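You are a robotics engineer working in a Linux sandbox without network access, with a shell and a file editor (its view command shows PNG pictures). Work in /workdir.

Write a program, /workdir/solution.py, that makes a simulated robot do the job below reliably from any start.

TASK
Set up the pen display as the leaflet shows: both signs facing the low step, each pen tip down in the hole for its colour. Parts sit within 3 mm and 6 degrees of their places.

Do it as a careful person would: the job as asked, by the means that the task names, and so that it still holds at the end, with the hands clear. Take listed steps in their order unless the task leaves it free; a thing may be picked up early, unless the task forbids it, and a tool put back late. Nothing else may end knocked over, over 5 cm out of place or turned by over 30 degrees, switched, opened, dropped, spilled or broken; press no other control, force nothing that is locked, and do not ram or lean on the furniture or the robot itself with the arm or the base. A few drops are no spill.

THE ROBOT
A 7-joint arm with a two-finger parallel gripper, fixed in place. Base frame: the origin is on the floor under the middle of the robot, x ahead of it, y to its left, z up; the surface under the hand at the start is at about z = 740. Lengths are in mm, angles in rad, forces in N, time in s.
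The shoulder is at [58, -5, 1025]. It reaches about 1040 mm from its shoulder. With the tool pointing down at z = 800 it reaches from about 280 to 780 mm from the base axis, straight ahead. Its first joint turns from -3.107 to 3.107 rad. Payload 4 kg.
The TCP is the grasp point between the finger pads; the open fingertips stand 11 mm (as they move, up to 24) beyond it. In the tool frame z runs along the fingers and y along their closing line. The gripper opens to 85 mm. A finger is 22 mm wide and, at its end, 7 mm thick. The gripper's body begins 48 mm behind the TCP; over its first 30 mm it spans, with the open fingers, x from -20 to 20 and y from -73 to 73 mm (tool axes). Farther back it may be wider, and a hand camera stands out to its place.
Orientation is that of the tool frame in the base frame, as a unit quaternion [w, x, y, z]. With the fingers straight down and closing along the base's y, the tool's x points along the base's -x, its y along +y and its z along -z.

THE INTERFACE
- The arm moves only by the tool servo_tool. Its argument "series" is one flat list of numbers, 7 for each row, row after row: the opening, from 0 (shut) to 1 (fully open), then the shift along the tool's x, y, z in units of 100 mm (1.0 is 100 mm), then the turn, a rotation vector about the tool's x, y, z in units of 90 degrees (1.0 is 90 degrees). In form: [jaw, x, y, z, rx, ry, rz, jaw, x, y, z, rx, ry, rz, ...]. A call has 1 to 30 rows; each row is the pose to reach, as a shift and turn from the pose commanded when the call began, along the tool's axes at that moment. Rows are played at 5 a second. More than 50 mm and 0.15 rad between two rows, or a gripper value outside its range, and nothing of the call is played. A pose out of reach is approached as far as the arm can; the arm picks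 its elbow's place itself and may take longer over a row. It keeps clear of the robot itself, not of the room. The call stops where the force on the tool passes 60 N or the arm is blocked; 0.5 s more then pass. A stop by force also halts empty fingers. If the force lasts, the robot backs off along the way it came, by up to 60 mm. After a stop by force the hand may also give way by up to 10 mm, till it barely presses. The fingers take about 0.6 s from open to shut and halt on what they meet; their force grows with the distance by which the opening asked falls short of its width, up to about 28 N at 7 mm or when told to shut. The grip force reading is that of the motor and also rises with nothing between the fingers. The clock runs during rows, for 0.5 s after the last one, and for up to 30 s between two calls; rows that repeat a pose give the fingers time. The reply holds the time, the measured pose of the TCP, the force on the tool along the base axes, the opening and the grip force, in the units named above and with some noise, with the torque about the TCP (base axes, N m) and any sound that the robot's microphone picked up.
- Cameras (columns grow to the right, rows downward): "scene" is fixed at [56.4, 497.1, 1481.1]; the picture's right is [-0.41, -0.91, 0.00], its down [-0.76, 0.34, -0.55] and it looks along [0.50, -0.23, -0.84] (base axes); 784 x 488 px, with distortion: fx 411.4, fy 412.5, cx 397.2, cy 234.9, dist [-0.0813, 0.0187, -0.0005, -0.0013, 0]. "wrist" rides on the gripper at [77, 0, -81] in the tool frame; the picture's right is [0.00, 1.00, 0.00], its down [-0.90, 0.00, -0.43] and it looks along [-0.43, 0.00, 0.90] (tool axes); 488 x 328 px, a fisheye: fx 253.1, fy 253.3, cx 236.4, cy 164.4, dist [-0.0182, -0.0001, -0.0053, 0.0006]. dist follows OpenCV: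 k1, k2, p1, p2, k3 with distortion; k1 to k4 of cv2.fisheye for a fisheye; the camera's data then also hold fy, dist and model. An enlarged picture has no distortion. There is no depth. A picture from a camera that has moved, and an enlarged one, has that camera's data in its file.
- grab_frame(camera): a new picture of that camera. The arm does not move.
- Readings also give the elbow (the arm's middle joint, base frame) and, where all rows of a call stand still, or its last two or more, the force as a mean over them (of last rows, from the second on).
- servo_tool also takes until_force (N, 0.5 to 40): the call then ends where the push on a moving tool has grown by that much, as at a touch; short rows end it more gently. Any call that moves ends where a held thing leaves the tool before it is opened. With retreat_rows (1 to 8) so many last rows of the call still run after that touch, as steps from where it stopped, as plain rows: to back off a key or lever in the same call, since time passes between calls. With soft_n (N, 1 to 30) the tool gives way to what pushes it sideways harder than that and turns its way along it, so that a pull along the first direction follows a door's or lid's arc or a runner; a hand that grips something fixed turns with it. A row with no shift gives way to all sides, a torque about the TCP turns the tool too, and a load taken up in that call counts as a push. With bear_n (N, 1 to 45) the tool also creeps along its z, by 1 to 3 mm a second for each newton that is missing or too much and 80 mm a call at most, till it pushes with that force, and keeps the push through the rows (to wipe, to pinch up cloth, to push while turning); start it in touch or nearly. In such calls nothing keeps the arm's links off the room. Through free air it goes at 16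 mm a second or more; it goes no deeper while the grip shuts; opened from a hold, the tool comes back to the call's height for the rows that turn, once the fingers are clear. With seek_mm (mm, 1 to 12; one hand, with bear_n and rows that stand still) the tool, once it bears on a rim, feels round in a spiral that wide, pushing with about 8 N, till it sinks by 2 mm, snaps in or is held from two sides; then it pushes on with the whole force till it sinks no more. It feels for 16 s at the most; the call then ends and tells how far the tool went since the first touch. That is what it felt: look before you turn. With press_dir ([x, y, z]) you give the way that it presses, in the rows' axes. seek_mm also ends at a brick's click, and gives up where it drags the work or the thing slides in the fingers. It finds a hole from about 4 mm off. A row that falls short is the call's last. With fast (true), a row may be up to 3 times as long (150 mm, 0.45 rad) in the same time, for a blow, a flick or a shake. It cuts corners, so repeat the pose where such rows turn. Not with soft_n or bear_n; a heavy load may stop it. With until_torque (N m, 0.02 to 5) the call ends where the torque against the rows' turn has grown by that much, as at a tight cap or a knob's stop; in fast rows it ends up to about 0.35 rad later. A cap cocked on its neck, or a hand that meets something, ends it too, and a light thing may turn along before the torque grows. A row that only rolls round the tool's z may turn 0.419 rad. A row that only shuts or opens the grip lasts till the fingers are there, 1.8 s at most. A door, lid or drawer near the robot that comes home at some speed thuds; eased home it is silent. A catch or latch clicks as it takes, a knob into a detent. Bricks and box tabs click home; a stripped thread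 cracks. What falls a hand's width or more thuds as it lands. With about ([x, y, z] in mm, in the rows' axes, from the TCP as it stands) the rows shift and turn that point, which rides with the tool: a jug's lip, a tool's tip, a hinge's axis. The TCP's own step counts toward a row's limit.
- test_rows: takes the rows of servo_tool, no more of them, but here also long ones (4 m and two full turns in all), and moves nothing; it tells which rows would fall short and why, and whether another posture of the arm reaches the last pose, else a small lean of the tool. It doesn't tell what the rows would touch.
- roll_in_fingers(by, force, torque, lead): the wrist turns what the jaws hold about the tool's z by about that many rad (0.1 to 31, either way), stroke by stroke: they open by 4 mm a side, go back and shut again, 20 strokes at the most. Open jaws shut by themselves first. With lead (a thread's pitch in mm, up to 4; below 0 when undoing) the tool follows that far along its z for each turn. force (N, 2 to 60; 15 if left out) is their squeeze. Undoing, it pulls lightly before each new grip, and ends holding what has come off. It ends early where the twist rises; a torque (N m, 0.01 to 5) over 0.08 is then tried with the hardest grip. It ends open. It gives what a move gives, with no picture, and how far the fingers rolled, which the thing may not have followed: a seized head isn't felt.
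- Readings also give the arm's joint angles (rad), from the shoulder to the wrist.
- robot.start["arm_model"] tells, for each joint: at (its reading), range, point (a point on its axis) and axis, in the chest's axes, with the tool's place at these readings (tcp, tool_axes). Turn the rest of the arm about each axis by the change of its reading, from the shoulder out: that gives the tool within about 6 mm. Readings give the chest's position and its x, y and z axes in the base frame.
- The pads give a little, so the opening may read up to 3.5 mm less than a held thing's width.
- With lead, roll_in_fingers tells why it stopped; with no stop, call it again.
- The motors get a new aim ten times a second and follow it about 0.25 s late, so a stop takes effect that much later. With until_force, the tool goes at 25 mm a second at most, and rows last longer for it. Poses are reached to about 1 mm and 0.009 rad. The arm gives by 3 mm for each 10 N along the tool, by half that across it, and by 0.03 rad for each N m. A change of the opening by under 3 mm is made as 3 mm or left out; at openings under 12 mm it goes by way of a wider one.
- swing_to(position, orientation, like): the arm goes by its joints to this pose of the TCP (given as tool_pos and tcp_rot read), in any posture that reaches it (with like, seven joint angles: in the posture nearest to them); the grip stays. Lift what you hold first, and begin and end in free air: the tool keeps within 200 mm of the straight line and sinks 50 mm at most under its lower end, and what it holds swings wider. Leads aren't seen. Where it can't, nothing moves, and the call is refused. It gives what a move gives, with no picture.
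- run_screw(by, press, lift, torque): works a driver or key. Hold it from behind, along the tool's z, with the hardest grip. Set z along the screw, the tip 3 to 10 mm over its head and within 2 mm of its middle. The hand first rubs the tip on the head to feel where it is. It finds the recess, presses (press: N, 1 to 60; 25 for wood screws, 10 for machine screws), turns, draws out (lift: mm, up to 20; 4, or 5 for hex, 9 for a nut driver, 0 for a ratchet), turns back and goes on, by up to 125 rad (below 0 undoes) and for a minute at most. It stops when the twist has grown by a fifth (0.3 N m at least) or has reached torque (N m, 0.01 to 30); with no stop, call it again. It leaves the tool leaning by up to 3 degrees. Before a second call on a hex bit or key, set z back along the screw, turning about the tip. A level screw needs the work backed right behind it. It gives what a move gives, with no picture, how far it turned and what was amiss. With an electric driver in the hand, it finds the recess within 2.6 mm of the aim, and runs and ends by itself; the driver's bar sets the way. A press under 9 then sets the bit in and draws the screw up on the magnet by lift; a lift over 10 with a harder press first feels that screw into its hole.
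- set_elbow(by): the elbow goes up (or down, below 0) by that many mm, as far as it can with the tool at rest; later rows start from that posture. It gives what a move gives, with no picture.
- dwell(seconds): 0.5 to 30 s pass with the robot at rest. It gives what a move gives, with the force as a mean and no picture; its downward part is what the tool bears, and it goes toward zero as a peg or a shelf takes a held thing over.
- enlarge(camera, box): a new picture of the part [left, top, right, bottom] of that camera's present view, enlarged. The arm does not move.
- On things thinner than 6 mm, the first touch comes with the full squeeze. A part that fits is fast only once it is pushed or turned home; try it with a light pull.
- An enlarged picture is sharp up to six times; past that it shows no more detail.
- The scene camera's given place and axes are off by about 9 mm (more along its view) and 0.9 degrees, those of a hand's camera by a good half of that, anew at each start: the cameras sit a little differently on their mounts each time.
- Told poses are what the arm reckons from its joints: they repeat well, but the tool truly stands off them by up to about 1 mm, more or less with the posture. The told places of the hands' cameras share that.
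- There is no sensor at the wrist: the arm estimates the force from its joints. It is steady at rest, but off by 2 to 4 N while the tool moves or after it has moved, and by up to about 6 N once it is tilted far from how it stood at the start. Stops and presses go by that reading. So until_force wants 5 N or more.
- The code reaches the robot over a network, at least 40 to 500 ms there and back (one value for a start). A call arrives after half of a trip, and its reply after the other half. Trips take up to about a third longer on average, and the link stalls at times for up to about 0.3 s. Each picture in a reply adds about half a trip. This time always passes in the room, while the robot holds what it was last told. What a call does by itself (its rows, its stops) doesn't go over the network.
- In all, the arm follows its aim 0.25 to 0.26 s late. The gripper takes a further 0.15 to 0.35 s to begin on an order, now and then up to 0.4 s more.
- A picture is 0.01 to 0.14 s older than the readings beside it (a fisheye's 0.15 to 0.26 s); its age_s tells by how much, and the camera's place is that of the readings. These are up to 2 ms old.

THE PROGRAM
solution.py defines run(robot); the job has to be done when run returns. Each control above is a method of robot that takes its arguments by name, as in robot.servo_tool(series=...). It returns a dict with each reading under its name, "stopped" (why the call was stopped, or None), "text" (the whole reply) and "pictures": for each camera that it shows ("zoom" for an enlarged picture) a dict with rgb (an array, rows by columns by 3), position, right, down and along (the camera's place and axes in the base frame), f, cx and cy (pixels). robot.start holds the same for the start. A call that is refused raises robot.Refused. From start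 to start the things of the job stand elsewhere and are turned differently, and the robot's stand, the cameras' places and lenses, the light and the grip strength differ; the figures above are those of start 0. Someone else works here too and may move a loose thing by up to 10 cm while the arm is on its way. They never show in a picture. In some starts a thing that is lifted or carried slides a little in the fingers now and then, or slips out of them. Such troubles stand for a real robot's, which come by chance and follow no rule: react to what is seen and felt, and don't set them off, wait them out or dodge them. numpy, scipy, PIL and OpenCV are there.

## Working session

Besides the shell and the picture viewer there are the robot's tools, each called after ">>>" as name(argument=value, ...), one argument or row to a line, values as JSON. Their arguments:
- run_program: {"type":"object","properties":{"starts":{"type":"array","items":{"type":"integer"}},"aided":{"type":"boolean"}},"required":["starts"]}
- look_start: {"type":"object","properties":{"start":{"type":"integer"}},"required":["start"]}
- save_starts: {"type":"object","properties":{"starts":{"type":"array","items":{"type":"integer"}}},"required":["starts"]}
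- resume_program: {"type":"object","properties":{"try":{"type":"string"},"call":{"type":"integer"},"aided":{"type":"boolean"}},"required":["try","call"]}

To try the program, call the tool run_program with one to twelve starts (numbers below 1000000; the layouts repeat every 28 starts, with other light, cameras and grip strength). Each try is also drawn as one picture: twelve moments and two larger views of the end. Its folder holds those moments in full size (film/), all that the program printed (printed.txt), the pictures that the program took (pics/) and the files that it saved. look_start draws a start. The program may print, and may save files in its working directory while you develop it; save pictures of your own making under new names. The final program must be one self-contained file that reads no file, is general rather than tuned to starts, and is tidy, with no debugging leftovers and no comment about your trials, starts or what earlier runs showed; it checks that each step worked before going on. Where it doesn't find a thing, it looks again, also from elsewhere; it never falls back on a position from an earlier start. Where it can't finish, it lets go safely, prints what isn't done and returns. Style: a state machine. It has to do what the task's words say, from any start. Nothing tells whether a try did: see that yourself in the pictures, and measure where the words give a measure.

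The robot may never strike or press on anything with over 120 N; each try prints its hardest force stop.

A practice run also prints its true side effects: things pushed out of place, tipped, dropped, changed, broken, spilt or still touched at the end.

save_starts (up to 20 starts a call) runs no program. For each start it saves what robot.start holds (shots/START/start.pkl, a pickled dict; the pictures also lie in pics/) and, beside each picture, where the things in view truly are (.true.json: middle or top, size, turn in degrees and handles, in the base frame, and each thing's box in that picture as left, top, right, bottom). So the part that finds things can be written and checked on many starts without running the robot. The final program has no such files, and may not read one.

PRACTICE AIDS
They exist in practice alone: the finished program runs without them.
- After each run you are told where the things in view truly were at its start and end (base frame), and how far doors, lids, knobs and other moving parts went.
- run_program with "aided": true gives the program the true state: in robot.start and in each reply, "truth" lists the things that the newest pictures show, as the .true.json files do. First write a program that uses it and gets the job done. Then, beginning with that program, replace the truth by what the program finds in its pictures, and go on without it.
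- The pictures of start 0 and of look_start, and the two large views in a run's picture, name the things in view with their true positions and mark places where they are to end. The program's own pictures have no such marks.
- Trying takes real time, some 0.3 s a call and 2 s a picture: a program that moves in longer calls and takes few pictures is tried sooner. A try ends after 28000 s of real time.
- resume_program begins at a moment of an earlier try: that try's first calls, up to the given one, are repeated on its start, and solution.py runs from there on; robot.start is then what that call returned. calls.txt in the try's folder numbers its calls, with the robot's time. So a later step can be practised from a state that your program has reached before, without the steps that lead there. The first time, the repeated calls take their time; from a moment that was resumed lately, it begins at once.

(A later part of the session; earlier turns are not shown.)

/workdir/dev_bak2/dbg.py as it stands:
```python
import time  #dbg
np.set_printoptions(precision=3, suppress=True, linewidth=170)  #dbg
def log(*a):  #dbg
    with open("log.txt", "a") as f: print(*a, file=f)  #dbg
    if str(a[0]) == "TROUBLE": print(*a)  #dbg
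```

```bash
cd /workdir/dev; cat p5_*.py p6_*.py
```

```text
# ---------------------------------------------------------------- finding things

ROUGH = doubt([5, 5, 8], [0.015, 0.015, 0.05])
ON_TABLE = doubt([2, 2, 0.6], [0.002, 0.002, 0.012])
ASKEW = doubt([4, 4, 4], [0.1, 0.1, 0.06])


def ranked(fits):
    return sorted(fits, key=lambda fit: -fit.share ** 2 * np.sqrt(fit.count))


def find_level(holder, shape, centre, half, views, others, spread):
    """The best fit of a holder, dressed as shape, that lies within half of centre. Its outline fits either way round."""
    def either_way(T, views):
        return [refine(shape, T @ flat(0, 0, 0, flip), views, others, spread) for flip in HALF_TURNS]

    level, yaws = shift(*centre[:2], holder.height), np.arange(0, np.pi, 0.05)
    fits = [fit for view in views for T in sweep(holder.outline, level, view, others, half, yaws, 6)
            for fit in either_way(T, [view])]
    return ranked(either_way(hunt(shape, ranked(fits)[0].T, views, others, spread).T, views))[0]


def fit_steps(T, view, others, tool):
    """A side in the fingers shows only its rim: the edges across it tell how it has slid, the others how it leans."""
    slides = doubt([3, 0, 5], [0, 0.08, 0], tool)[:, [0, 2, 4]]
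    slide = best_twists(lambda twists, blur: edge_scores(SIDE_STEPS, T, twists, view, others, blur), slides, 6000, 0.08)[0]
    return refine(SIDE, T @ untwist(slide), [view], others, doubt([0.01, 0.5, 0.01], [0.006, 1e-4, 0.006], tool))


def pen_scores(hue, T, twists, view, others, blur):
    """By how much the hue is stronger just inside of a pen's outline than outside, at each of these twists from T."""
    heights = np.r_[0.5:24:1.5, 24:124:5, 124:145:1.5]
    radii = np.interp(heights, *PEN_PROFILE.T)[:, None]
    axis, side = heights[:, None] * UP, unit(np.cross(UP, apply(inv(T), view.camera[:3, 3])))
    inside = np.vstack([axis + k * np.maximum(radii - 1.2, 0) * side for k in (-1, 0, 1)])
    outside = np.vstack([axis + k * (radii + 1.2) * side for k in (-1, 1)] + [z * UP for z in np.r_[-7:-1, 149:155]])
    means = []
    for points in (inside, outside):
        points = points[view.unhidden(apply(T, points), others)]
        if len(points) < 12:
            return np.zeros(len(twists))
        means.append(lookup(view.field(blur, hue), scattered(view, T, twists, points)).mean(1))
    return means[0] - means[1]


def fit_pen(hue, T, views, others, spread, tries=1500):
    """A pen's glitter blurs its edges, so it is fitted by its colour. The colour's contrast stands for the share."""
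    def score(twists, blur):
        return np.mean([pen_scores(hue, T, twists, view, others, blur) for view in views], 0)

    best = best_twists(score, spread, tries, 0.01)[:1]
    return Fit(T @ untwist(best[0]), np.sqrt(max(score(best, 1.0)[0], 0.0) * 1.4), 100)


def pen_colour(hue, T, views, others):
    """How well the upper end of a pen at T, where it doesn't mirror the light, agrees with the hue."""
    points = apply(T, np.arange(122.0, 145.0, 0.5)[:, None] * UP)
    colours = np.vstack([lookup(view.soft, view.pixels(points[view.unhidden(points, others)])) for view in views])
    return float(likeness(colours, hue).mean()) if len(colours) else 0.0


def hue_patches(view, hue, z, width, others):
    """The larger patches of this hue that are less wide than width, each as points at height z."""
    image, plane = view.top_down(z, view.camera[:2, 3], 560, 2.0)
    mask = cv2.morphologyEx(likeness(image, hue), cv2.MORPH_TOPHAT, np.ones((width // 2, width // 2))) > 0.25
    mask[mask] = view.unhidden(plane[mask], others)
    count, labels = cv2.connectedComponents(cv2.morphologyEx(mask.astype(np.uint8), cv2.MORPH_CLOSE, np.ones((3, 3))))
    sizes = np.bincount(labels.ravel())
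    return [plane[labels == k] for k in sorted(range(1, count), key=lambda k: -sizes[k])[:5] if sizes[k] > 80]


def lying(part, lie, x, y, z, yaw=0.0):
    """The part's pose when it lies in this way on a surface at height z, with its middle over x, y."""
    T = pose(turn=lie) @ shift(*-part.shape.middle)
    return flat(x, y, z - apply(T, part.shape.points)[:, 2].min(), yaw) @ T


def loosely(part):
    """The doubt about a part that may lean on something."""
    middle = shift(*part.shape.middle)
    return doubt([8, 5, 10], [0.08, 0.15, 1e-4], middle) if part.kind is PENS else doubt([5] * 3, [0.14] * 3, middle)


def fit_near(part, T, views, others, spread, tries=1500):
    if part.kind is PENS:
        return fit_pen(part.hue, T, views, others, spread, tries)
    return hunt(part.shape, T, views, others, spread, tries)


def guess_poses(part, view, centre, others):
    """Fits of a part that lies loose anywhere round centre, best first."""
    fits = []
    if part.kind is PENS:
        for patch in hue_patches(view, part.hue, TABLE_Z + 16, 26, others):
            along = np.linalg.svd(patch - patch.mean(0), full_matrices=False)[2][0]
            T = lying(part, FACE_UP, *patch.mean(0)[:2], TABLE_Z + 10, np.arctan2(along[1], along[0]))
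            fits.append(fit_pen(part.hue, T, [view], others, 2 * loosely(part)))
        return ranked(fits)
    spots = [(centre, 260)] if part.hue is None else [(patch.mean(0), 50) for patch in
                                                      hue_patches(view, part.hue, TABLE_Z + 45, 110, others)]
    for spot, half in spots:
        for lie in part.kind.lies:
            for z in (TABLE_Z, TABLE_Z + 20):
                for T in sweep(part.shape, lying(part, lie, *spot[:2], z), view, others, half, np.arange(0, 6.28, 0.06)):
                    fits.append(refine(part.shape, T, [view], others, ASKEW))
    return ranked(fits)


def fit_loose(part, T, views, others):
    """The part's pose near T, from close views. A pen may lie either way round."""
    starts = [fit_near(part, T, views, others, loosely(part), 6000).T]
    if part.kind is PENS and T[2, 2] < 0.7:
        starts.append(starts[0] @ turn_about(PEN.middle, (np.pi, 0, 0)))
    fits = ranked(fit_near(part, start, views, others, 0.35 * loosely(part)) for start in starts)
    log("  loose", [round(fit.share, 3) for fit in fits])  #dbg
    return fits[0]


def print_on(sign, view, others):
    """How much the brightness varies over the face of the sign that the view shows."""
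    side = np.sign(apply(inv(sign.T), view.camera[:3, 3])[1])
    x, z = np.meshgrid(np.arange(-65.0, 65.0, 0.7), np.arange(12.0, sign.shape.high[2] - 5, 0.7))
    points = apply(sign.T, np.stack([x, np.full_like(x, 2 * side), z], -1))
    seen = view.unhidden(points.reshape(-1, 3), others).reshape(x.shape)
    grey = lookup(view.soft, view.pixels(points)).mean(2)
    steps = np.abs(grey[:, 3:] - grey[:, :-3])[seen[:, 3:] & seen[:, :-3]]
    return float(steps.mean() / (grey.mean() + 20)) if len(steps) > 300 else np.nan


# ---------------------------------------------------------------- moving among the things

class Transfer:
    """One move of a part: the grasp, the seat that it goes to and its pose there, in the holder's frame."""

    def __init__(self, grasp, seat, seated, cost):
        self.grasp, self.seat, self.seated, self.cost = grasp, seat, seated, cost

    @property
    def T(self):
        return self.seat.holder.T @ self.seated


class Mover:
    """Chooses poses and ways for the hand that keep clear of the things and within the arm's reach."""

    def __init__(self, arm, world):
        self.arm, self.world = arm, world

    def body(self, T):
        """Points all over the hand at T and what it holds, with room for that to slide and swing down."""
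        points = [apply(T, hand_points(round(self.arm.width))[::3])]
        for part in self.world.parts:
            if part.holder is self.arm:
                overhang = np.linalg.norm((apply(T @ part.local, part.kind.balance) - apply(T, (0, 0, 10)))[:2])
                points += [apply(T @ part.local, part.kind.points) - sag * UP for sag in (0, 20 + 1.6 * overhang)]
        return np.vstack(points)

    def rising(self, T, height):
        """The way up from T: straight as far as the arm reaches, then tipping."""
        return [T, shift(0, 0, np.clip(self.arm.headroom(T), 0, max(height, 0))) @ T,
                self.arm.reachable(shift(0, 0, max(height, 0)) @ T)]

    def sinking(self, T):
        """The way down to T from the hand's present height."""
        return self.rising(T, self.arm.aim[2, 3] - T[2, 3])[::-1]

    def above(self, T, least, margin):
        """T raised until the hand is over all that stands within margin of it."""
        return self.rising(T, max(least, self.world.lift_needed(self.body(T), margin)))[-1]

    def vantage(self, target, yaw, distance):
        """A pose from which the hand camera has the target in the clear part of its picture."""
        target = np.asarray(target, float)
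        for far in distance + 30 * np.arange(8):
            T = self.arm.reachable(hand_down(target + (far - 81) * UP, yaw) @ shift(0.27 * far - 77), target)
            if self.world.gap(self.body(T)) > 20:
                break
        return T

    def legs_to(self, goal):
        """The way to the goal: straight if that is free, else over the things between and then down.

        The elbow may sink where the hand tips much, so that is done high up."""
        arm, world = self.arm, self.world
        path = arm.crossing(arm.aim, goal)
        tipping = max(goal[2, 2], arm.aim[2, 2]) > -0.7 and apart(goal, arm.aim)[1] > 0.3
        if not tipping and all(world.gap(self.body(T)) >= 30 and arm.stretch(T) < 2 for T in path):
            return [path]
        level = max(TABLE_Z + 330 * tipping, *(T[2, 3] + max(world.lift_needed(self.body(T)), 0) for T in path))
        for height in level + np.array([0, 20, 40, 70]):
            across = [arm.reachable(shift(0, 0, height - T[2, 3]) @ T) for T in path]
            if all(world.gap(self.body(T)) >= 14 for T in across):
                break
        log("  way", round(min(world.gap(self.body(T)) for T in across), 1), "level", round(height))  #dbg
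        return [self.rising(arm.aim, height - arm.aim[2, 3]) + across, self.rising(goal, height - goal[2, 3])[::-1]]

    def travel(self, goal):
        arm = self.arm
        for _ in range(2):
            for leg in self.legs_to(goal):
                if not arm.play(arm.through(leg) + leg[-1:]):
                    log("  travel stop", arm.reply["stopped"], arm.joints)  #dbg
                    if np.linalg.norm(arm.force) > 15:
                        raise Trouble("the hand met something on its way")
                    break
                arm.keep_elbow_up()
            distance, angle = apart(goal, arm.T)
            if distance < 5 and angle < 0.04:
                return
            log("  travel miss", distance, angle, arm.reply["stopped"], arm.joints)  #dbg
        raise Trouble("the hand did not get there")

    # ---- choosing grasps

    def hand_cost(self, part, T, opening, lift, leeway=1.0):
        """How awkward it is to have the hand at T, and to come and go; infinite where it lacks room or reach."""
        stretch, roll = self.arm.stretch(shift(0, 0, lift) @ T), abs(self.arm.roll_at(T))
        if T[2, 2] > -0.45 or stretch > 7:
            return np.inf
        poses = [shift(0, 0, up) @ T @ shift(0, 0, -back) for up, back in ((0, 0), (0, 15), (0, 35), (20, 0), (30, 30))]
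        gap = self.world.gap(np.vstack([apply(E, hand_points(opening)) for E in poses]), part)
        if gap < -leeway:
            return np.inf
        return max(2 - gap, 0) + 0.3 * max(stretch + 5, 0) + 0.15 * roll + 2 * max(roll - 2.7, 0)

    def puts(self, part, seat, grasps, onward):
        """The moves into the seat. onward(T) is the cost of what has to follow from there."""
        for spin in part.kind.spins if seat.local[2, 2] > 0.9 else [0]:
            seated = seat.local @ flat(0, 0, 0, spin)
            rest = onward(seat.holder.T @ seated)
            for grasp in grasps if rest < np.inf else ():
                cost = self.hand_cost(part, seat.holder.T @ seated @ grasp.T, grasp.parting, seat.sink + 8, 1 + 36 * seat.tilt)
                looks_back = 1 + (seated @ grasp.T)[1, 0] if seat is part.seat else 0
                if cost < np.inf:
                    yield Transfer(grasp, seat, seated, rest + cost + grasp.cost + 3 * looks_back)

    def cheapest(self, part, T, moves):
        """The cheapest of the moves for a part at T, with its whole cost; infinite if none can take it there."""
        lift, best = self.world.lift_to_free(part, T), (np.inf, None)
        for move in moves:
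            if move.cost < best[0]:
                cost = move.cost + self.hand_cost(part, T @ move.grasp.T, move.grasp.opening, lift)
                best = min(best, (cost, move), key=lambda option: option[0])
        return best

    def routes(self, part, grasps):
        """Yields the moves into the part's seat, then those that come one and two new grasps before them."""
        seats, moves = [part.seat], None
        for _ in range(3):
            later = moves and [move for move in moves if move.grasp in part.kind.grasps]
            found = [move for seat in seats for move in self.puts(
                part, seat, grasps, lambda T: 0.0 if later is None else self.cheapest(part, T, later)[0])]
            moves = list({move.grasp: move for move in sorted(found, key=lambda move: -move.cost)}.values())[::-1]
            yield moves
            seats = self.world.stopovers(part)

    def plan(self, part):
        """The part's next move: to its seat or, where no grasp serves at both ends, to a stopover. None if there is none."""
        options = (self.cheapest(part, part.T, moves) for moves in self.routes(part, part.kind.grasps))
        return next((move for cost, move in options if cost < np.inf), None)

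    def replan(self, part, grasp):
        """The next move of a part that is held in this grasp. None if there is none."""
        return next((move for moves in self.routes(part, part.kind.grasps + [grasp]) for move in moves
                     if move.grasp is grasp), None)

    def drag_way(self, part):
        """Where the shut fingers press on a flat part that they can't get round, and where they drag it to; or None."""
        points = apply(part.T, part.kind.points)
        if part.kind is PENS or np.ptp(points[:, 2]) > 45:
            return None
        top = apply(part.T, part.kind.balance)
        top[2] = points[np.linalg.norm((points - top)[:, :2], axis=1) < 8, 2].max() + finger_reach(0)
        moves = [move for moves in self.routes(part, part.kind.grasps) for move in moves]
        heading = np.arctan2(*np.linalg.svd((points - top)[:, :2], full_matrices=False)[2][0, ::-1])
        room = min(self.world.gap(points + 3 * UP, part), 1.0)
        for length in (12, 24, 40):
            for angle in heading + EIGHTH_TURNS:
                step = shift(length * np.cos(angle), length * np.sin(angle))
                if self.world.gap(apply(step, points) + 3 * UP, part) >= room \
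                        and self.cheapest(part, step @ part.T, moves)[0] < np.inf:
                    hands = [hand_down(top, heading + turn) for turn in EIGHTH_TURNS]
                    costs = [sum(self.hand_cost(part, E, 3, 0) for E in (hand, step @ hand)) for hand in hands]
                    if min(costs) < np.inf:
                        return hands[np.argmin(costs)], step
        return None
```

```bash
cd /workdir/dev; cat p7_*.py dbg.py hooks.py
```

```text
# ---------------------------------------------------------------- the job

TROUBLES_PER_PART, TROUBLES_IN_ALL = 5, 20

# Where a part is set down, attempt after attempt: steps along and across the fingers' pads.
NUDGES = [(0, 0), (0, 0), (1, 0), (-1, 0), (0, 0.6), (0, -0.6), (2, 0), (-2, 0), (0, 0)]


class Job:
    """The state machine. Each state does one step, checks it and returns the next state, or raises Trouble."""

    def __init__(self, robot):
        self.robot = robot
        self.arm = Arm(robot)
        self.eyes = Eyes(robot, self.arm)
        self.world = World(self.arm)
        self.mover = Mover(self.arm, self.world)
        self.overviews = []
        self.part = self.transfer = self.last_pose = self.origin = None
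        self.attempts = self.troubles = 0
        self.surveyed = False

    def run(self):
        state = self.find_base
        state = resume(self) or state  #dbg
        while state:
            hook(self, state)  #dbg
            try:
                state = state()
            except (Trouble, self.robot.Refused) as trouble:
                print(f"{state.__name__} {self.part.name if self.part else ''}: {trouble}")
                log("TROUBLE", trouble, self.arm.reply["t"], self.arm.width, self.arm.reply["stopped"])  #dbg
                state = self.after_trouble(state)
        missing = [part.name for part in self.world.parts if not part.done]
        print("Not done: " + ", ".join(missing) if missing else "The pen display is set up.")
        verdict(self)  #dbg

    def after_trouble(self, state):
        self.troubles += 1
        if self.part:
            self.part.troubles += 1
        if state == self.park:
            return None
        if state == self.put_back or self.troubles > TROUBLES_IN_ALL + 2:
            return self.park
        return self.recover

    # ---- looking

    def facing(self, target):
        """The yaw that keeps the wrist's present roll over the target."""
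        return np.arctan2(target[1], target[0]) + np.clip(self.arm.roll_at(self.arm.T), -2.2, 2.2)

    def go_and_see(self, target, distance, yaw=None):
        self.mover.travel(self.mover.vantage(target, self.facing(target) if yaw is None else yaw, distance))

    def look_round(self, centre, radius):
        """Goes over centre and then round it, and yields a wide view from each place."""
        bearing = np.arctan2(centre[1], centre[0])
        spots = [(0, 0)] + [(radius * np.cos(bearing + a), radius * np.sin(bearing + a)) for a in (1.57, 3.14, -1.57, 0)]
        for k, spot in enumerate(spots):
            target = np.array([*np.add(centre[:2], spot), TABLE_Z])
            target[:2] = unit(target[:2]) * np.clip(np.linalg.norm(target[:2]), 380, 700)
            self.go_and_see(target, 420, np.arctan2(target[1], target[0]) + 1.3 * (-1) ** k)
            yield self.eyes.wide()

    def spot_holder(self, holder, views, centre, half):
        """Searches the views for the holder. Tells whether it is there."""
        shape, others = self.world.dressed(holder)
        spread = ON_TABLE if self.surveyed or holder is not self.world.base else ROUGH
        fit = find_level(holder, shape, centre, half, views, others, spread)
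        log("  spot", holder.name, twist(fit.T), round(fit.share, 2), fit.count)  #dbg
        if fit.good(0.6, 100):
            holder.set(fit.T)
        return fit.good(0.6, 100)

    def find_holder(self, holder, centre, half):
        if not any(self.spot_holder(holder, [view], centre, half) for view in self.look_round(centre, 0.6 * half)):
            raise Trouble(f"the {holder.name} is nowhere to be seen")

    def measure_holder(self, holder):
        """Fits the holder and its load to a new picture. Returns that view, or None if the holder isn't there."""
        shape, others = self.world.dressed(holder)
        view = self.eyes.close(shape, holder.T, others)
        fit = hunt(shape, flat(*holder.T[:2, 3], holder.height, yaw_of(holder.T)), [view], others, ON_TABLE)
        log("  holder", holder.name, twist(inv(holder.T) @ fit.T), round(fit.share, 2), fit.count)  #dbg
        if not fit.good(0.62):
            return None
        holder.set(fit.T)
        return view

    def measure_part(self, part, *spreads):
        """Fits the part to a new picture, with more doubt only where that fits clearly better."""
        others = self.world.solids(part)
        view = self.eyes.close(part.shape, part.T, others, 18)
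        best = None
        for spread in spreads:
            fit = fit_near(part, part.T, [view], others, spread)
            if best is None or fit.share > best.share + 0.08:
                best = fit
            log("  part", twist(inv(part.T) @ fit.T), round(fit.share, 2), fit.count)  #dbg
            if best.good(0.75, 20):
                break
        seen = best.good(0.45 if part.kind is PENS else 0.6, 20)
        if seen and part.kind is not PENS:
            part.set(best.T)
        return seen

    def measure_held(self):
        """Follows a part that has slid in the fingers, as far as the camera can tell."""
        part, tool = self.part, inv(self.part.local)
        if self.transfer.grasp.width > 20:
            self.measure_part(part, doubt([1.5, 0.5, 1.5], [0.006, 0.02, 0.006], tool),
                              doubt([5, 0.5, 7], [0.01, 0.12, 0.01], tool))
        elif part.kind is SIDES:
            others = self.world.solids(part)
            fit = fit_steps(part.T, self.eyes.close(SIDE, part.T, others, 18), others, tool)
            log("  steps", twist(inv(part.T) @ fit.T), round(fit.share, 2), fit.count)  #dbg
            part.set(fit.T)
        elif part.kind is not PENS:
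            self.measure_part(part, doubt([2.5, 0.5, 0.01], [0.006, 1e-4, 0.006], shift(*tool[:3, 3])))

    def settle(self, part, seat, seated):
        """Notes the part as sitting in the seat if it was measured there. Tells whether it was."""
        off = twist(inv(seat.holder.T @ seated) @ part.T)
        log("  settle", off)  #dbg
        if part.kind is not PENS and (np.linalg.norm(off[:3]) > 2.4 or np.linalg.norm(off[3:]) > 0.07):
            return False
        part.sit(seat, seated)
        return True

    # ---- states: getting to know the table

    def find_base(self):
        arm, base = self.arm, self.world.base
        self.part, self.surveyed, self.overviews = None, False, []
        found = not self.troubles and self.spot_holder(base, [self.eyes.lens], arm.T[:3, 3], 500)
        arm.play(arm.through(self.mover.rising(arm.T, TABLE_Z + 340 - arm.T[2, 3])))
        if not found:
            self.find_holder(base, arm.T[:3, 3], 500)
        return self.calibrate

    def calibrate(self):
        """Learns from six views of the base how the hand camera sits."""
        eyes, base = self.eyes, self.world.base
        centre, views, poses = base.T[:3, 3], [], []
        for distance, roll in ((400, 2.1), (400, 0), (400, -2.1), (240, -2.1), (240, 0), (240, 2.1)):
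            self.go_and_see(centre, distance, np.arctan2(centre[1], centre[0]) + roll)
            if distance > 300:
                self.overviews.append(eyes.wide())
            views.append(eyes.close(BASE, base.T, [], 16))
            poses.append(find_level(base, BASE, centre, 45, views[-1:], [], 2 * ROUGH).T)
            mount, T, residual = calibrate(views, poses, eyes.told_mount)
            if residual > 2.0:
                raise Trouble("the views of the base disagree")
            eyes.mount = mount
            base.set(T)
        log("  base", twist(T), "residual", residual, twist(inv(eyes.told_mount) @ mount))  #dbg
        for view in self.overviews:
            view.mount = eyes.mount
        return self.find_boards

    def find_boards(self):
        centre = self.world.base.centre
        for board in (self.world.pen_board, self.world.parts_board):
            if not self.spot_holder(board, self.overviews, centre, 500):
                self.find_holder(board, centre, 500)
        return self.read_pen_board

    def read_pen_board(self):
        """Tells the pens apart by their colours, and the signs' faces by their print."""
        world, board, views = self.world, self.world.pen_board, []
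        for side, y in ((1, 70), (-1, -20)):
            self.go_and_see(apply(board.T, (0, y, 20)), 360, yaw_of(board.T) + side * np.pi / 2)
            views.append(self.measure_holder(board))
        if not all(views):
            raise Trouble("the pen board is not where it was")
        shares = np.array([[pen_colour(pen.hue, other.T, views, world.solids(other)) for other in world.pens]
                           for pen in world.pens])
        sockets = [world.pens[k].place for k in linear_sum_assignment(-shares)[1]]
        log("  colours", shares[linear_sum_assignment(-shares)])  #dbg
        for pen, socket in zip(world.pens, sockets):
            pen.sit(socket, socket.local)
        for sign in world.signs:
            back, front = (print_on(sign, view, world.solids(sign)) for view in views)
            log("  print", back, front)  #dbg
            if back > 2 * front:
                sign.local = sign.local @ flat(0, 0, 0, np.pi)
        self.surveyed, self.part, self.last_pose = True, world.riser, world.parts_board.T @ shift(70, 60)
        return self.search

    # ---- states: moving one part

    def choose(self):
        """Takes the next part in the leaflet's order. Without a part of the stand, nothing can follow."""
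        for self.part in self.world.parts:
            if not self.part.done and self.part.troubles < TROUBLES_PER_PART:
                return self.approach if self.part.known else self.search
            if not self.part.done and self.part.kind in (SIDES, RISERS, RAILS):
                return self.park
        self.part = None
        return self.inspect

    def approach(self):
        """Goes over the part and makes sure that it is there."""
        part = self.part
        self.transfer = self.mover.plan(part)
        log("  plan", self.transfer.seat.holder.name, self.transfer.info)  #dbg
        self.arm.jaw = self.transfer.grasp.opening / 85
        self.mover.travel(self.mover.above(part.T @ self.transfer.grasp.T, 50, 60))
        if part.kind is PENS and part.holder and not self.measure_holder(part.holder):
            raise Trouble(f"the {part.holder.name} is not where it was")
        if not self.measure_part(part, part.kind.play, 2.5 * part.kind.play):
            raise Trouble("it is not where it was")
        return self.take

    def take(self):
        arm, part, grasp = self.arm, self.part, self.transfer.grasp
        pick, lift = part.T @ grasp.T, self.world.lift_to_free(part, part.T)
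        arm.play(arm.through(self.mover.sinking(pick @ shift(0, 0, -30)), 20))
        if not arm.move(pick, step=5, until_force=12):
            log("  touch", twist(inv(pick) @ arm.T))  #dbg
            if apart(pick, arm.T)[0] > 4:
                raise Trouble("the fingers met something")
            arm.move(shift(0, 0, 1.5) @ arm.aim)
        arm.open_to(0)
        log("  grip", arm.width, arm.force, twist(inv(pick) @ arm.T))  #dbg
        if not -3.7 < arm.width - grasp.width < 2.5:
            raise Trouble("the fingers closed on something else")
        self.origin = arm.T
        part.rest_on(arm, part.T)
        part.local[1, 3] -= apply(part.local, grasp.T[:3, 3])[1]
        arm.move(shift(0, 0, lift) @ arm.aim, step=8)
        return self.carry

    def hand_for(self, height, aside=(0, 0, 0)):
        """The tool's pose that puts the held part so high over its seat."""
        seat = self.transfer.seat
        tipped = seat.T @ turn_about((0, 0, 16), (seat.tilt, 0, 0)) @ shift(0, 0, height) @ inv(seat.T)
        return shift(*aside) @ tipped @ self.transfer.T @ inv(self.part.local)

    def height(self):
        return self.part.T[2, 3] - self.transfer.T[2, 3]

    def lower(self, poses, force):
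        """Lowers the part until it touches. A touch higher than the seat's rim shows that it has slid by so much."""
        if self.arm.play(poses, until_force=force):
            return
        excess = self.height() - self.transfer.seat.sink - 1.5
        log("  felt", self.height(), self.arm.force, str(self.arm.reply["stopped"])[:30])  #dbg
        if excess > 32:
            raise Trouble("something is in the way")
        if excess > 1:
            self.part.set(shift(0, 0, -excess) @ self.part.T)

    def carry(self):
        """Brings the part over its seat, looks whether that is still there, and goes down to it."""
        seat, self.attempts = self.transfer.seat, 0
        aside = -8 * seat.holder.T[:3, 1] * (self.part.kind is RAILS)
        self.mover.travel(self.mover.above(self.hand_for(seat.sink + 8, aside), 15, 25))
        self.measure_held()
        if not self.measure_holder(seat.holder):
            return self.follow_holder
        self.lower(self.arm.through(self.mover.sinking(self.hand_for(seat.sink + 8, aside)), 5), 12)
        return self.insert

    def follow_holder(self):
        """Finds the base or board again, with the part in the hand."""
        holder = self.transfer.seat.holder
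        self.part.troubles += 1
        self.find_holder(holder, holder.centre, 200)
        return self.carry if self.part.troubles < TROUBLES_PER_PART else self.put_back

    def insert(self):
        """Lines the part up with its seat and lowers it; where it lands on a rim, lifts it for another attempt."""
        arm, seat, pen = self.arm, self.transfer.seat, self.part.kind is PENS
        if self.height() < seat.sink + 5:
            arm.move(shift(0, 0, seat.sink + 8 - self.height()) @ arm.aim, step=6)
        if self.attempts == len(NUDGES):
            raise Trouble("it does not go in")
        if not self.measure_holder(seat.holder):
            return self.follow_holder
        across = unit(arm.T[:3, 1] * (1, 1, 0))
        aside = (6 if pen else 2) * np.dot(NUDGES[self.attempts], [np.cross(across, UP), across])
        self.attempts += 1
        arm.move(self.hand_for(seat.sink + 3, aside), step=6)
        way = [self.hand_for(seat.sink - 20, aside), self.hand_for(seat.sink - 32), self.hand_for(seat.drop)] if pen \
            else [self.hand_for(seat.drop, aside)]
        self.lower(arm.through(way + way[-1:], 4 if pen else 2), 8)
        log("  down ", twist(inv(self.transfer.T) @ self.part.T), seat.holder.T[:3, :3].T @ arm.force)  #dbg
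        self.measure_held()
        log("  seen ", twist(inv(self.transfer.T) @ self.part.T))  #dbg
        upright = apart(self.transfer.T, self.part.T)[1] < 0.06 + seat.tilt
        return self.release if upright and self.height() < seat.caught else self.insert

    def release(self):
        """Lets go and draws back. Behind a tipped part there is no room: there the hand leaves toward the front."""
        arm, seat = self.arm, self.transfer.seat
        back = arm.aim
        if seat.tilt:
            arm.open_to(self.transfer.grasp.parting, shift(*-0.8 * seat.T[:3, 1]) @ arm.aim)
            back = turn_about(apply(arm.aim, (0, 0, 20)), (0.22 - seat.tilt) * seat.T[:3, 0]) @ arm.aim
        else:
            arm.open_to(self.transfer.grasp.parting)
        self.part.rest_on(seat.holder, self.transfer.T)
        way = self.mover.rising(back @ shift(0, 0, -30), 30)
        arm.play(arm.through([back] + way + way[-1:], 10))
        return self.check

    def check(self):
        """Sees whether the part sits in its seat. If it stands there askew, it is taken anew."""
        part = self.part
        if part in self.world.signs:
            self.go_and_see(part.centre, 230, yaw_of(part.holder.T) - np.pi / 2)
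            self.measure_holder(part.holder)
        if not self.measure_part(part, part.kind.play, 2 * part.kind.play if part.kind is PENS else ASKEW):
            raise Trouble("it is not in its place")
        if not self.settle(part, self.transfer.seat, self.transfer.seated):
            part.troubles += 1
        return self.choose

    # ---- states: when something has gone wrong

    def recover(self):
        """Gets the hand clear, then carries on with the part or looks at everything again."""
        arm, part = self.arm, self.part
        held = part is not None and part.holder is arm
        if held and arm.holding:
            return self.carry if part.troubles < TROUBLES_PER_PART - 1 and self.troubles < TROUBLES_IN_ALL else self.put_back
        if part is not None and part.known:
            self.last_pose = part.T
            part.rest_on(None, part.T)
            if held:
                part.lose()
        arm.open_to(max(arm.width + 6, 16))
        arm.play(arm.through(self.mover.rising(arm.aim, 45), 10))
        if self.troubles >= TROUBLES_IN_ALL:
            return self.park
        return self.survey if self.surveyed else self.find_base

    def survey(self):
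        """Measures the base and the boards anew, and finds the one that has been moved."""
        for holder in self.world.holders:
            self.go_and_see(holder.centre, 400)
            if not self.measure_holder(holder):
                self.find_holder(holder, holder.centre, 200)
        return self.search if self.part and self.part.troubles < TROUBLES_PER_PART else self.choose

    def search(self):
        """Looks for the part all round its last place: lying loose, or in a seat."""
        part, world = self.part, self.world
        part.lose()
        for view in self.look_round(self.last_pose[:3, 3], 220):
            others = world.solids(part)
            guesses = guess_poses(part, view, self.last_pose[:3, 3], others)
            for seat in world.free(world.rests[part.kind] + [part.seat]):
                T = min((seat.T @ flat(0, 0, 0, spin) for spin in HALF_TURNS), key=lambda T: apart(T, self.last_pose)[1])
                guesses.append(fit_near(part, T, [view], others, 2 * part.kind.play))
            guesses = [guess for guess in ranked(guesses) if guess.good(0.55)]
            log("  guesses", [(twist(g.T).round(1).tolist(), round(g.share, 2), g.count) for g in guesses[:4]])  #dbg
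            for k, guess in enumerate(guesses[:4]):
                if all(apart(guess.T, other.T)[0] > 10 for other in guesses[:k]) and self.confirm(part, guess.T):
                    return self.choose
        part.troubles += 2
        raise Trouble("it is nowhere to be seen")

    def confirm(self, part, T):
        """Measures the part from two sides, if it is near T. Tells whether it is."""
        centre, others, views = apply(T, part.shape.middle), self.world.solids(part), []
        for roll in (1, -1) if self.arm.roll_at(self.arm.T) > 0 else (-1, 1):
            self.go_and_see(centre, 250, np.arctan2(centre[1], centre[0]) + 1.2 * roll)
            views.append(self.eyes.close(part.shape, T, others, 30))
        fit = fit_loose(part, T, views, others)
        log("  confirm", twist(fit.T), round(fit.share, 2), fit.count)  #dbg
        if not fit.good(0.62):
            return False
        part.set(fit.T)
        for seat in self.world.free(self.world.rests[part.kind] + [part.seat]):
            for spin in part.kind.spins if seat is part.seat else QUARTER_TURNS:
                distance, angle = apart(seat.T @ flat(0, 0, 0, spin), fit.T)
                if distance < 12 and angle < 0.15 and self.settle(part, seat, seat.local @ flat(0, 0, 0, spin)):
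                    return True
        return True

    def put_back(self):
        """Gives the part up: sets it down where it was taken."""
        arm, part = self.arm, self.part
        part.troubles = TROUBLES_PER_PART
        self.mover.travel(self.mover.above(self.origin, 30, 25))
        arm.play(arm.through(self.mover.sinking(self.origin), 4), until_force=8)
        arm.open_to(self.transfer.grasp.opening)
        part.rest_on(None, part.T)
        arm.play(arm.through(self.mover.rising(arm.aim @ shift(0, 0, -30), 30), 10))
        return self.choose

    # ---- states: the end

    def inspect(self):
        """Looks the whole display over. A sign or pen that has left its place is set in again."""
        world, views = self.world, []
        for turn in (-0.6, 0.6):
            self.go_and_see(apply(world.base.T, (0, 0, 90)), 330, yaw_of(world.base.T) - np.pi / 2 + turn)
            views.append(self.measure_holder(world.base))
        if not all(views):
            raise Trouble("the base is not where it was")
        for part in world.signs + world.pens:
            if part.done:
                fit = fit_near(part, part.T, views, world.solids(part), 2 * part.kind.play)
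                log("  inspect", part.name, twist(inv(part.T) @ fit.T), round(fit.share, 2), fit.count)  #dbg
                if not fit.good(0.45) or (part.kind is not PENS and apart(part.T, fit.T)[0] > 2.6):
                    self.part = part
                    raise Trouble("it has left its place")
        return self.park

    def park(self):
        """Leaves the hand empty, open and well over the table."""
        arm = self.arm
        if arm.holding:
            arm.move(shift(0, 0, TABLE_Z - arm.aim[2, 3]) @ arm.aim, step=5, until_force=8)
            arm.open_to(arm.width + 14)
            self.part.lose()
        arm.play(arm.through(self.mover.rising(arm.aim, TABLE_Z + 340 - arm.aim[2, 3])))
        arm.open_to(85)
        return None


def run(robot):
    Job(robot).run()
import time, os, pickle, glob  #dbg
np.set_printoptions(precision=3, suppress=True, linewidth=190)  #dbg
def log(*a):  #dbg
    with open("log.txt", "a") as f: print(*a, file=f)  #dbg
exec(open("/workdir/dev/hooks.py").read()) if os.path.exists("/workdir/dev/hooks.py") else None  #dbg
MODE = open("/workdir/dev/mode.txt").read().split() or [""]
START = int(os.getcwd().split("start")[-1])
RNG = np.random.default_rng(START)
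def true_name(p):
    return {"left side": "stepped side", "right side": "stepped side", "riser": "riser block", "low rail": "pen rail", "high rail": "pen rail"}.get(p.name, p.name.replace(" pen", " click pen"))
def truths(job):
    seen = {}
    for cam in ("scene", "wrist"):
        for t in job.robot.grab_frame(camera=cam).get("truth", []): seen[t["name"], tuple(t["centre"])] = t
    return list(seen.values())
def resume(job):
    return None
def let_slip(job, h):
    arm = job.arm; w = arm.width
    rows = arm.line(shift(0, 0, h) @ arm.aim, 30) 
    more = arm.line(shift(0, 0, min(h + 60, arm.headroom(arm.aim))) @ arm.aim, 20, rows[-1])
    arm.play(rows); arm.jaw = (w + 4) / 85
    arm.play([arm.aim] * 2 + more + more[-1:] * 2)
def drop_survey(job):
    job.part = None
    for p in job.world.parts:
        job.part = p
        try:
            job.approach(); job.take()
            c0 = p.centre; h = RNG.uniform(5, 60)
            let_slip(job, h)
            p.lose()
            job.arm.play(job.arm.through(job.mover.rising(job.arm.aim, 1100 - job.arm.aim[2, 3])))
            ts = [t for t in truths(job) if t["name"] == true_name(p)]
            t = min(ts, key=lambda t: np.linalg.norm(t["centre"][:2] - c0[:2])) if ts else None
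            print(p.name, round(h), t and (np.round(t["centre"][:2] - c0[:2]).tolist(), t["centre"][2], t["tilt"]))
        except Exception as e:
            print(p.name, "skipped", e)
            job.arm.jaw = 0.6
            job.arm.play(job.arm.through(job.mover.rising(job.arm.aim, 1100 - job.arm.aim[2, 3])))
    for b in (job.world.pen_board, job.world.parts_board):
        job.go_and_see(b.centre, 400); job.eyes.wide()
    raise SystemExit
def hook(job, state):
    log(f"[{job.arm.reply['t']:.0f}]", state.__name__, job.part.name if job.part else "")
    if MODE[0] == "survey" and state.__name__ == "choose":
        drop_survey(job)
def verdict(job):
    try:
        seen = truths(job)
        if not seen: return
        b = [t for t in seen if t["name"] == "resin base"][0]
        B = flat(*b["centre"][:2], 764, yaw_of(job.world.base.T)); out = []
        for p in job.world.parts:
            want = apply(B @ p.seat.local, p.shape.middle)
            c = [t for t in seen if t["name"] == true_name(p)]
            if not c: out.append(p.name[:5] + "?"); continue
            t = min(c, key=lambda t: np.linalg.norm(t["centre"] - want)); d = np.linalg.norm(t["centre"] - want)
            if d > 2.8 or t["tilt"] > 4: out.append(f"{p.name} {d:.1f}mm {t['tilt']}deg")
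        print("VERDICT", out or "ok")
    except Exception as e:
        print("verdict failed", repr(e))
```

```bash
cd /workdir/dev; cat off.py plan_test.py; ls ..; ls ../runs | tail -40
```

```text
# offline helpers
import sys, json, pickle, glob, os, time
sys.path.insert(0,'/workdir/dev')
src=''.join(open(f).read() for f in sorted(glob.glob('/workdir/dev/p[0-9]_*.py')))
exec(compile(src,'core','exec'))
np.set_printoptions(precision=3,suppress=True,linewidth=170)
def told(p):
    T=np.eye(4); T[:3,:3]=Rotation.from_matrix(np.array([p['right'],p['down'],p['along']]).T).as_matrix(); T[:3,3]=p['position']; return T
s_,c_=0.4308,0.9024
M0=np.eye(4); M0[:3,:3]=Rotation.from_matrix(np.array([[0,1,0],[-c_,0,-s_],[-s_,0,c_]]).T).as_matrix(); M0[:3,3]=[77.2,0,-81.4]
def loadpic(f):
    p=json.load(open(f[:-4]+'.json')); p['rgb']=cv2.imread(f)[:,:,::-1].copy(); return p
def wview(p,mount=None,width=85):
    if isinstance(p,str): p=loadpic(p)
    return View(p,told(p)@inv(M0),M0.copy() if mount is None else mount,width)
def sview(p):
    if isinstance(p,str): p=loadpic(p)
    return View(p,np.eye(4),told(p))
def draw(view,items,others=(),sc=2):
    im=cv2.resize(view.rgb.astype(np.uint8),None,fx=sc,fy=sc,interpolation=cv2.INTER_CUBIC)
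    for shape,T in items:
        o,w,_,pts=edge_terms(shape,T,view,others,1.5)
        u=view.pixels(apply(T,pts))
        for (x,y),ok in zip(u,(abs(o)<0.9)&(w>0.2)):
            cv2.circle(im,(int(((x+.5)*sc-.5)*16),int(((y+.5)*sc-.5)*16)),14,(0,255,0) if ok else (255,0,0),-1,cv2.LINE_AA,4)
    return im
def save(ims,nc=3,f='/workdir/dev/a.png'):
    H=max(i.shape[0] for i in ims); W=max(i.shape[1] for i in ims); nr=(len(ims)+nc-1)//nc
    M=np.zeros((H*nr,W*nc,3),np.uint8)
    for k,i in enumerate(ims):
        r,c=divmod(k,nc); M[r*H:r*H+i.shape[0],c*W:c*W+i.shape[1]]=i
    cv2.imwrite(f,M[:,:,::-1])
def truth(i):
    T={}
    for c in ('scene','wrist'):
        for t in json.load(open(f'/workdir/shots/{i}/pics/000_{c}.true.json'))['things']: T[(t['name'],tuple(t['centre']))]=t
    return list(T.values())
def log(*a): print(*a)
def true_world(i,arm):
    W=World(arm); L=truth(i); T={t['name']:t for t in L}
    P=lambda t,z:flat(*t['centre'][:2],z,np.radians(t['yaw']))
    W.base.set(P(T['resin base'],764))
    if 'stand parts board' in T: W.parts_board.set(P(T['stand parts board'],758))
    else:
        S=[t for t in L if t['name']=='stepped side']; c=np.mean([t['centre'] for t in S],0)
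        W.parts_board.set(flat(*c[:2],758,np.radians(S[0]['yaw']))@shift(37.5*(len(S)>1),-56,0))
    if 'pen and sign board' in T: W.pen_board.set(P(T['pen and sign board'],758))
    elif 'header sign' in T: W.pen_board.set(P(T['header sign'],758)@shift(0,-105,0))
    else: return None
    W.riser.set(P(T['riser block'],758))
    return W
def run_mount(run):
    for l in open(f'/workdir/runs/{run}/log.txt'):
        if 'residual' in l:
            d=np.array(l[l.rindex('[')+1:l.rindex(']')].split(),float)
            b=np.array(l[l.index('[')+1:l.index(']')].split(),float)
            st=json.load(open(f'/workdir/runs/{run}/pics/000_wrist.json'))
            return M0@untwist(d),untwist(b)
from off import *
import off
class R: pass
for i in map(int,sys.argv[1:]) if len(sys.argv)>1 else range(28):
    r=R(); r.start=pickle.load(open(f'/workdir/shots/{i}/start.pkl','rb'))
    A=Arm(r); W=true_world(i,A)
    M=Mover(A,W); notes=[]
    off.log=lambda *a: None
    def go(goal,tag):
        p=A.through(M.way_to(goal)); b=M.body()
        g=min(W.gap(apply(T,b)) for T in p); st=max(A.stretch(T) for T in p)
        g0=min(W.gap(apply(T,b)) for T in (p[0],p[-1]))
        lean=max(np.arccos(-T[2,2]) for T in p)
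        if g<min(8,g0-1) or st>3 or lean>0.7: notes.append(f'{tag} gap {g:.0f} st {st:.0f} lean {lean:.1f}')
        A.T=A.aim=goal; A.joints[6]=A.roll_at(goal)
    t0=time.time()
    for p in W.parts:
      while not p.done:
        t=M.plan(p); info=t.info; g=t.grasp.T
        if t.seat is not p.seat or info[0]>1 and p.kind is not PENS or info[2]<1 or (info[3]<1 and p.kind is not PRICES) or info[4]>-5: notes.append(f'{p.name} {info}')
        A.width=t.grasp.opening
        go(M.above(p.T@g,50,60),p.name+' appr')
        A.T=A.aim=p.T@g; p.rest_on(A,p.T); A.width=t.grasp.width; A.T=A.aim=shift(0,0,info[5])@A.T
        go(M.above(shift(0,0,t.seat.sink+8)@t.T@inv(p.local),15,25),p.name+' carry')
        A.T=A.aim=t.T@g; p.sit(t.seat,t.seated); A.T=A.aim=M.rising(A.T@shift(0,0,-30),30)[-1]
    if notes: print(i,round(time.time()-t0),notes)
__pycache__
dev
dev_bak1
dev_bak2
dev_bak3
pics
runs
shots
solution.py
start0
011_start21
011_start5
012_start0
012_start5
013_start10
013_start11
013_start12
013_start13
013_start14
013_start2
013_start3
013_start4
013_start6
013_start7
013_start8
013_start9
014_start16
014_start24
014_start28
014_start44
014_start8
015_start1
015_start2
016_start15
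016_start17
016_start18
016_start19
016_start20
016_start22
016_start23
016_start25
016_start26
016_start27
017_start25
018_start25
019_start25
020_start10
020_start18
020_start3
021_start3
```

View /workdir/start0/pics/000_scene.png

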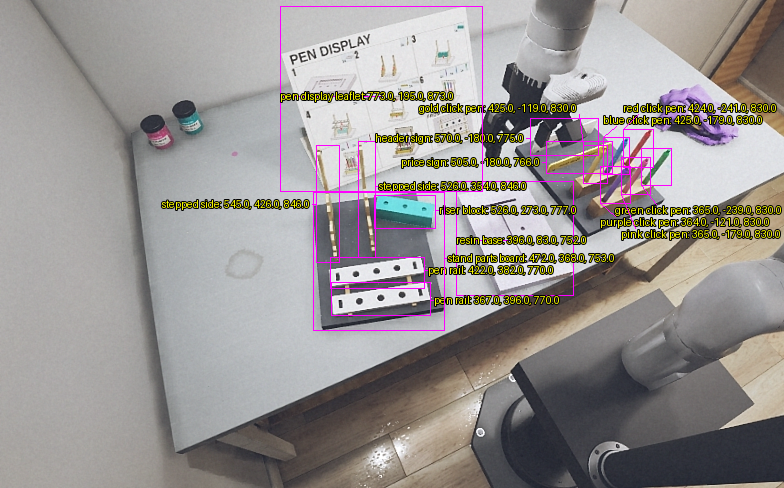

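```bash
cd /workdir; ls runs/016_start25 runs/016_start25/film; head -c 5000 runs/016_start22/log.txt; nproc; free -g
```

```text
runs/016_start25:
calls.txt
film
film.png
log.txt
pics
printed.txt
solution.py

runs/016_start25/film:
00_0s.png
01_41s.png
02_83s.png
03_124s.png
04_179s.png
05_254s.png
06_362s.png
07_513s.png
08_709s.png
09_836s.png
10_981s.png
11_1067s.png
cwd /workdir/runs/016_start22 ['arm_model', 'chest axes', 'chest position', 'elbow', 'force', 'grip_width', 'gripper_force', 'joint angles', 'pictures', 'stopped', 't', 'tcp_rot', 'text', 'tool_pos', 'truth', 'wrist_torque']
[0] find_base 
  spot base [469.206 321.815 765.924   0.002   0.007  -0.548] 0.95 396
[2] calibrate 
  base [475.097 323.418 764.003  -0.      0.     -0.546] residual 0.4775933414776957 [np.float64(1.0), np.float64(0.99), np.float64(0.99), np.float64(1.0), np.float64(0.99), np.float64(1.0)] [ 0.976 -0.863  3.048 -0.013  0.001 -0.   ]
[35] find_boards 
  spot pen board [627.136  85.828 758.063  -0.001   0.001  -0.818] 0.85 1606
  spot parts board [210.011 471.507 757.946   0.001   0.     -0.719] 0.89 1968
[35] read_pen_board 
  holder pen board [-0.015 -0.05   0.066 -0.001  0.     0.   ] 0.89 706
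  holder pen board [-0.201  0.116 -0.535 -0.     0.    -0.001] 0.95 778
  colours [0.366 0.965 0.977 0.986 0.885 0.363]
  print 0.011496616527438164 0.04582732543349266
  print 0.01002684235572815 0.069462351500988
[61] search riser
  guesses [([303.1, 470.3, 759.2, -0.0, -0.0, 0.9], np.float64(0.9), 224), ([307.7, 464.9, 742.5, -0.1, -0.0, 0.8], np.float64(0.74), 140), ([295.7, 462.6, 760.2, -0.0, 0.0, 0.8], np.float64(0.66), 165), ([311.4, 480.5, 760.3, -0.0, 0.0, 0.8], np.float64(0.6), 151)]
  way 22.9 level 976
  loose [np.float64(0.924)]
  confirm [303.038 470.309 757.25   -0.002   0.002   0.853] 0.92 364
[83] choose riser
[83] approach left side
  plan base [   0.     0.    15.    26.2 -187.9   21. ]
  way 18.0 level 977
  part [ 0.71   0.048 -0.07  -0.    -0.002  0.002] 0.95 245
[96] take left side
  grip 5.9 [1.2 0.4 1.2] [-0.032 -0.386 -0.322 -0.004  0.005  0.004]
[104] carry left side
  way 19.5 level 885
  steps [-0.472  0.483 -0.437 -0.001  0.003 -0.003] 0.87 83
  holder base [-0.026  0.054 -0.271 -0.    -0.     0.   ] 0.99 318
[123] insert left side
  holder base [-0.088 -0.32   0.047 -0.     0.    -0.   ] 0.99 273
  down  [ 0.07   0.423 -0.336 -0.001  0.002  0.   ] [0.305 0.653 3.1  ]
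  steps [-0.093 -0.785  0.568 -0.009  0.     0.   ] 0.71 67
  seen  [-0.021 -0.361  0.233 -0.01   0.002  0.   ]
[128] release left side
[132] check left side
  part [-0.001  0.016 -0.024  0.    -0.001  0.   ] 0.88 120
  settle [-0.001  0.016 -0.024  0.    -0.001  0.   ]
[132] choose left side
[132] approach right side
  plan base [   0.     0.    26.4   26.2 -156.    21. ]
  way 30.0 level 981
  part [ 0.794  0.18  -0.069  0.    -0.001  0.002] 0.96 256
[147] take right side
  grip 5.9 [ 1.2 -1.   1.6] [ 0.217  0.133  0.076 -0.003  0.004 -0.004]
[156] carry right side
  way 23.5 level 1041
  steps [ -0.426  -2.004 -16.315  -0.052   0.     -0.001] 0.78 75
  holder base [ 0.145  0.302  0.082  0.    -0.     0.002] 0.89 431
[177] insert right side
  holder base [ 0.068 -0.205  0.036  0.    -0.    -0.   ] 0.88 390
  down  [ 0.421  0.448 -0.272  0.001 -0.    -0.004] [-0.648  2.998  2.6  ]
  steps [ 0.112 -0.309 -0.399 -0.003  0.001  0.   ] 0.73 68
  seen  [ 0.531  0.139 -0.672 -0.001  0.    -0.004]
[182] release right side
[187] check right side
  part [ 0.115 -0.139 -0.155  0.     0.    -0.001] 0.93 153
  settle [ 0.115 -0.139 -0.155  0.     0.    -0.001]
[187] choose right side
[187] approach riser
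  plan base [   0.     0.    21.6    6.  -170.5   11. ]
  way 19.0 level 987
  part [ 0.453 -0.293  0.865  0.    -0.001 -0.   ] 0.99 185
[198] take riser
  grip 36.0 [0.7 1.1 0.5] [ 0.332  0.225 -0.275  0.001  0.006  0.006]
[205] carry riser
  way 18.0 level 1019
  part [-0.267 -0.212 -0.285 -0.     0.005 -0.002] 0.96 109
  holder base [ 0.181 -0.081  0.093  0.     0.002 -0.002] 0.86 354
[224] insert riser
  holder base [0.513 0.168 0.172 0.    0.001 0.   ] 0.81 207
  down  [-0.418  0.397 -0.127  0.002  0.005 -0.   ] [ 1.356 -0.112  3.9  ]
  part [-0.262  0.164 -0.027  0.    -0.001 -0.001] 0.88 88
  seen  [-0.681  0.56  -0.152  0.003  0.004 -0.001]
[228] release riser
[233] check riser
  part [-0.718 -0.238 -0.368  0.     0.002 -0.002] 1.0 172
  settle [-0.718 -0.238 -0.368  0.     0.002 -0.002]
[233] choose riser
[233] approach low rail
  plan base [   0.     0.     2.    14.  -203.5   11. ]
  way 18.0 level 992
  part [ 1.459  1.506 -0.135 -0.     0.001  0.001] 0.98 251
[241] take low rail
  grip 36.0 [ 1.5 -0.6  1.8] [ 0.145 -0.628 -0.081  0.003  0.003 -0.005]
[248] carry low rail
  way 20.9 level 933
  part [-0.218 -0.289 -3.252 -0.001  0.022  0.001] 0.72 100
  part [-0.2   -0.293 -3.398 -0.002  0.026  0.002] 0.76 107
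  holder base [-0.262 -0.088 -0.226  0.     0.    -0.   ] 0.84 361
[259] insert low rail
  holder base [ 0.17   0.438  0.428  0.     0.    -0.001] 0.85 357
  down  [-0.398 -0.139 -0.353 -0.002 -0.002 -0.006] [1.749 0.012 2.4  ]
  part [ 0.148  0.185 -0.399  0.     0.007  0.002] 0.85 109
  seen  [-0.249  0.044 -0.752 -0.002  0.005 -0.004]
[264] release low rail
[269] check low rail
  part [-0.51   0.032 -0.694 -0.     0.    -0.004] 0.94 213
  settle [-0.51   0.032 -0.694 -0.     0.    -0.004]
[22
               total        used        free      shared  buff/cache   available
Mem:               3           0           3           0           0           3
Swap:              0           0           0
```

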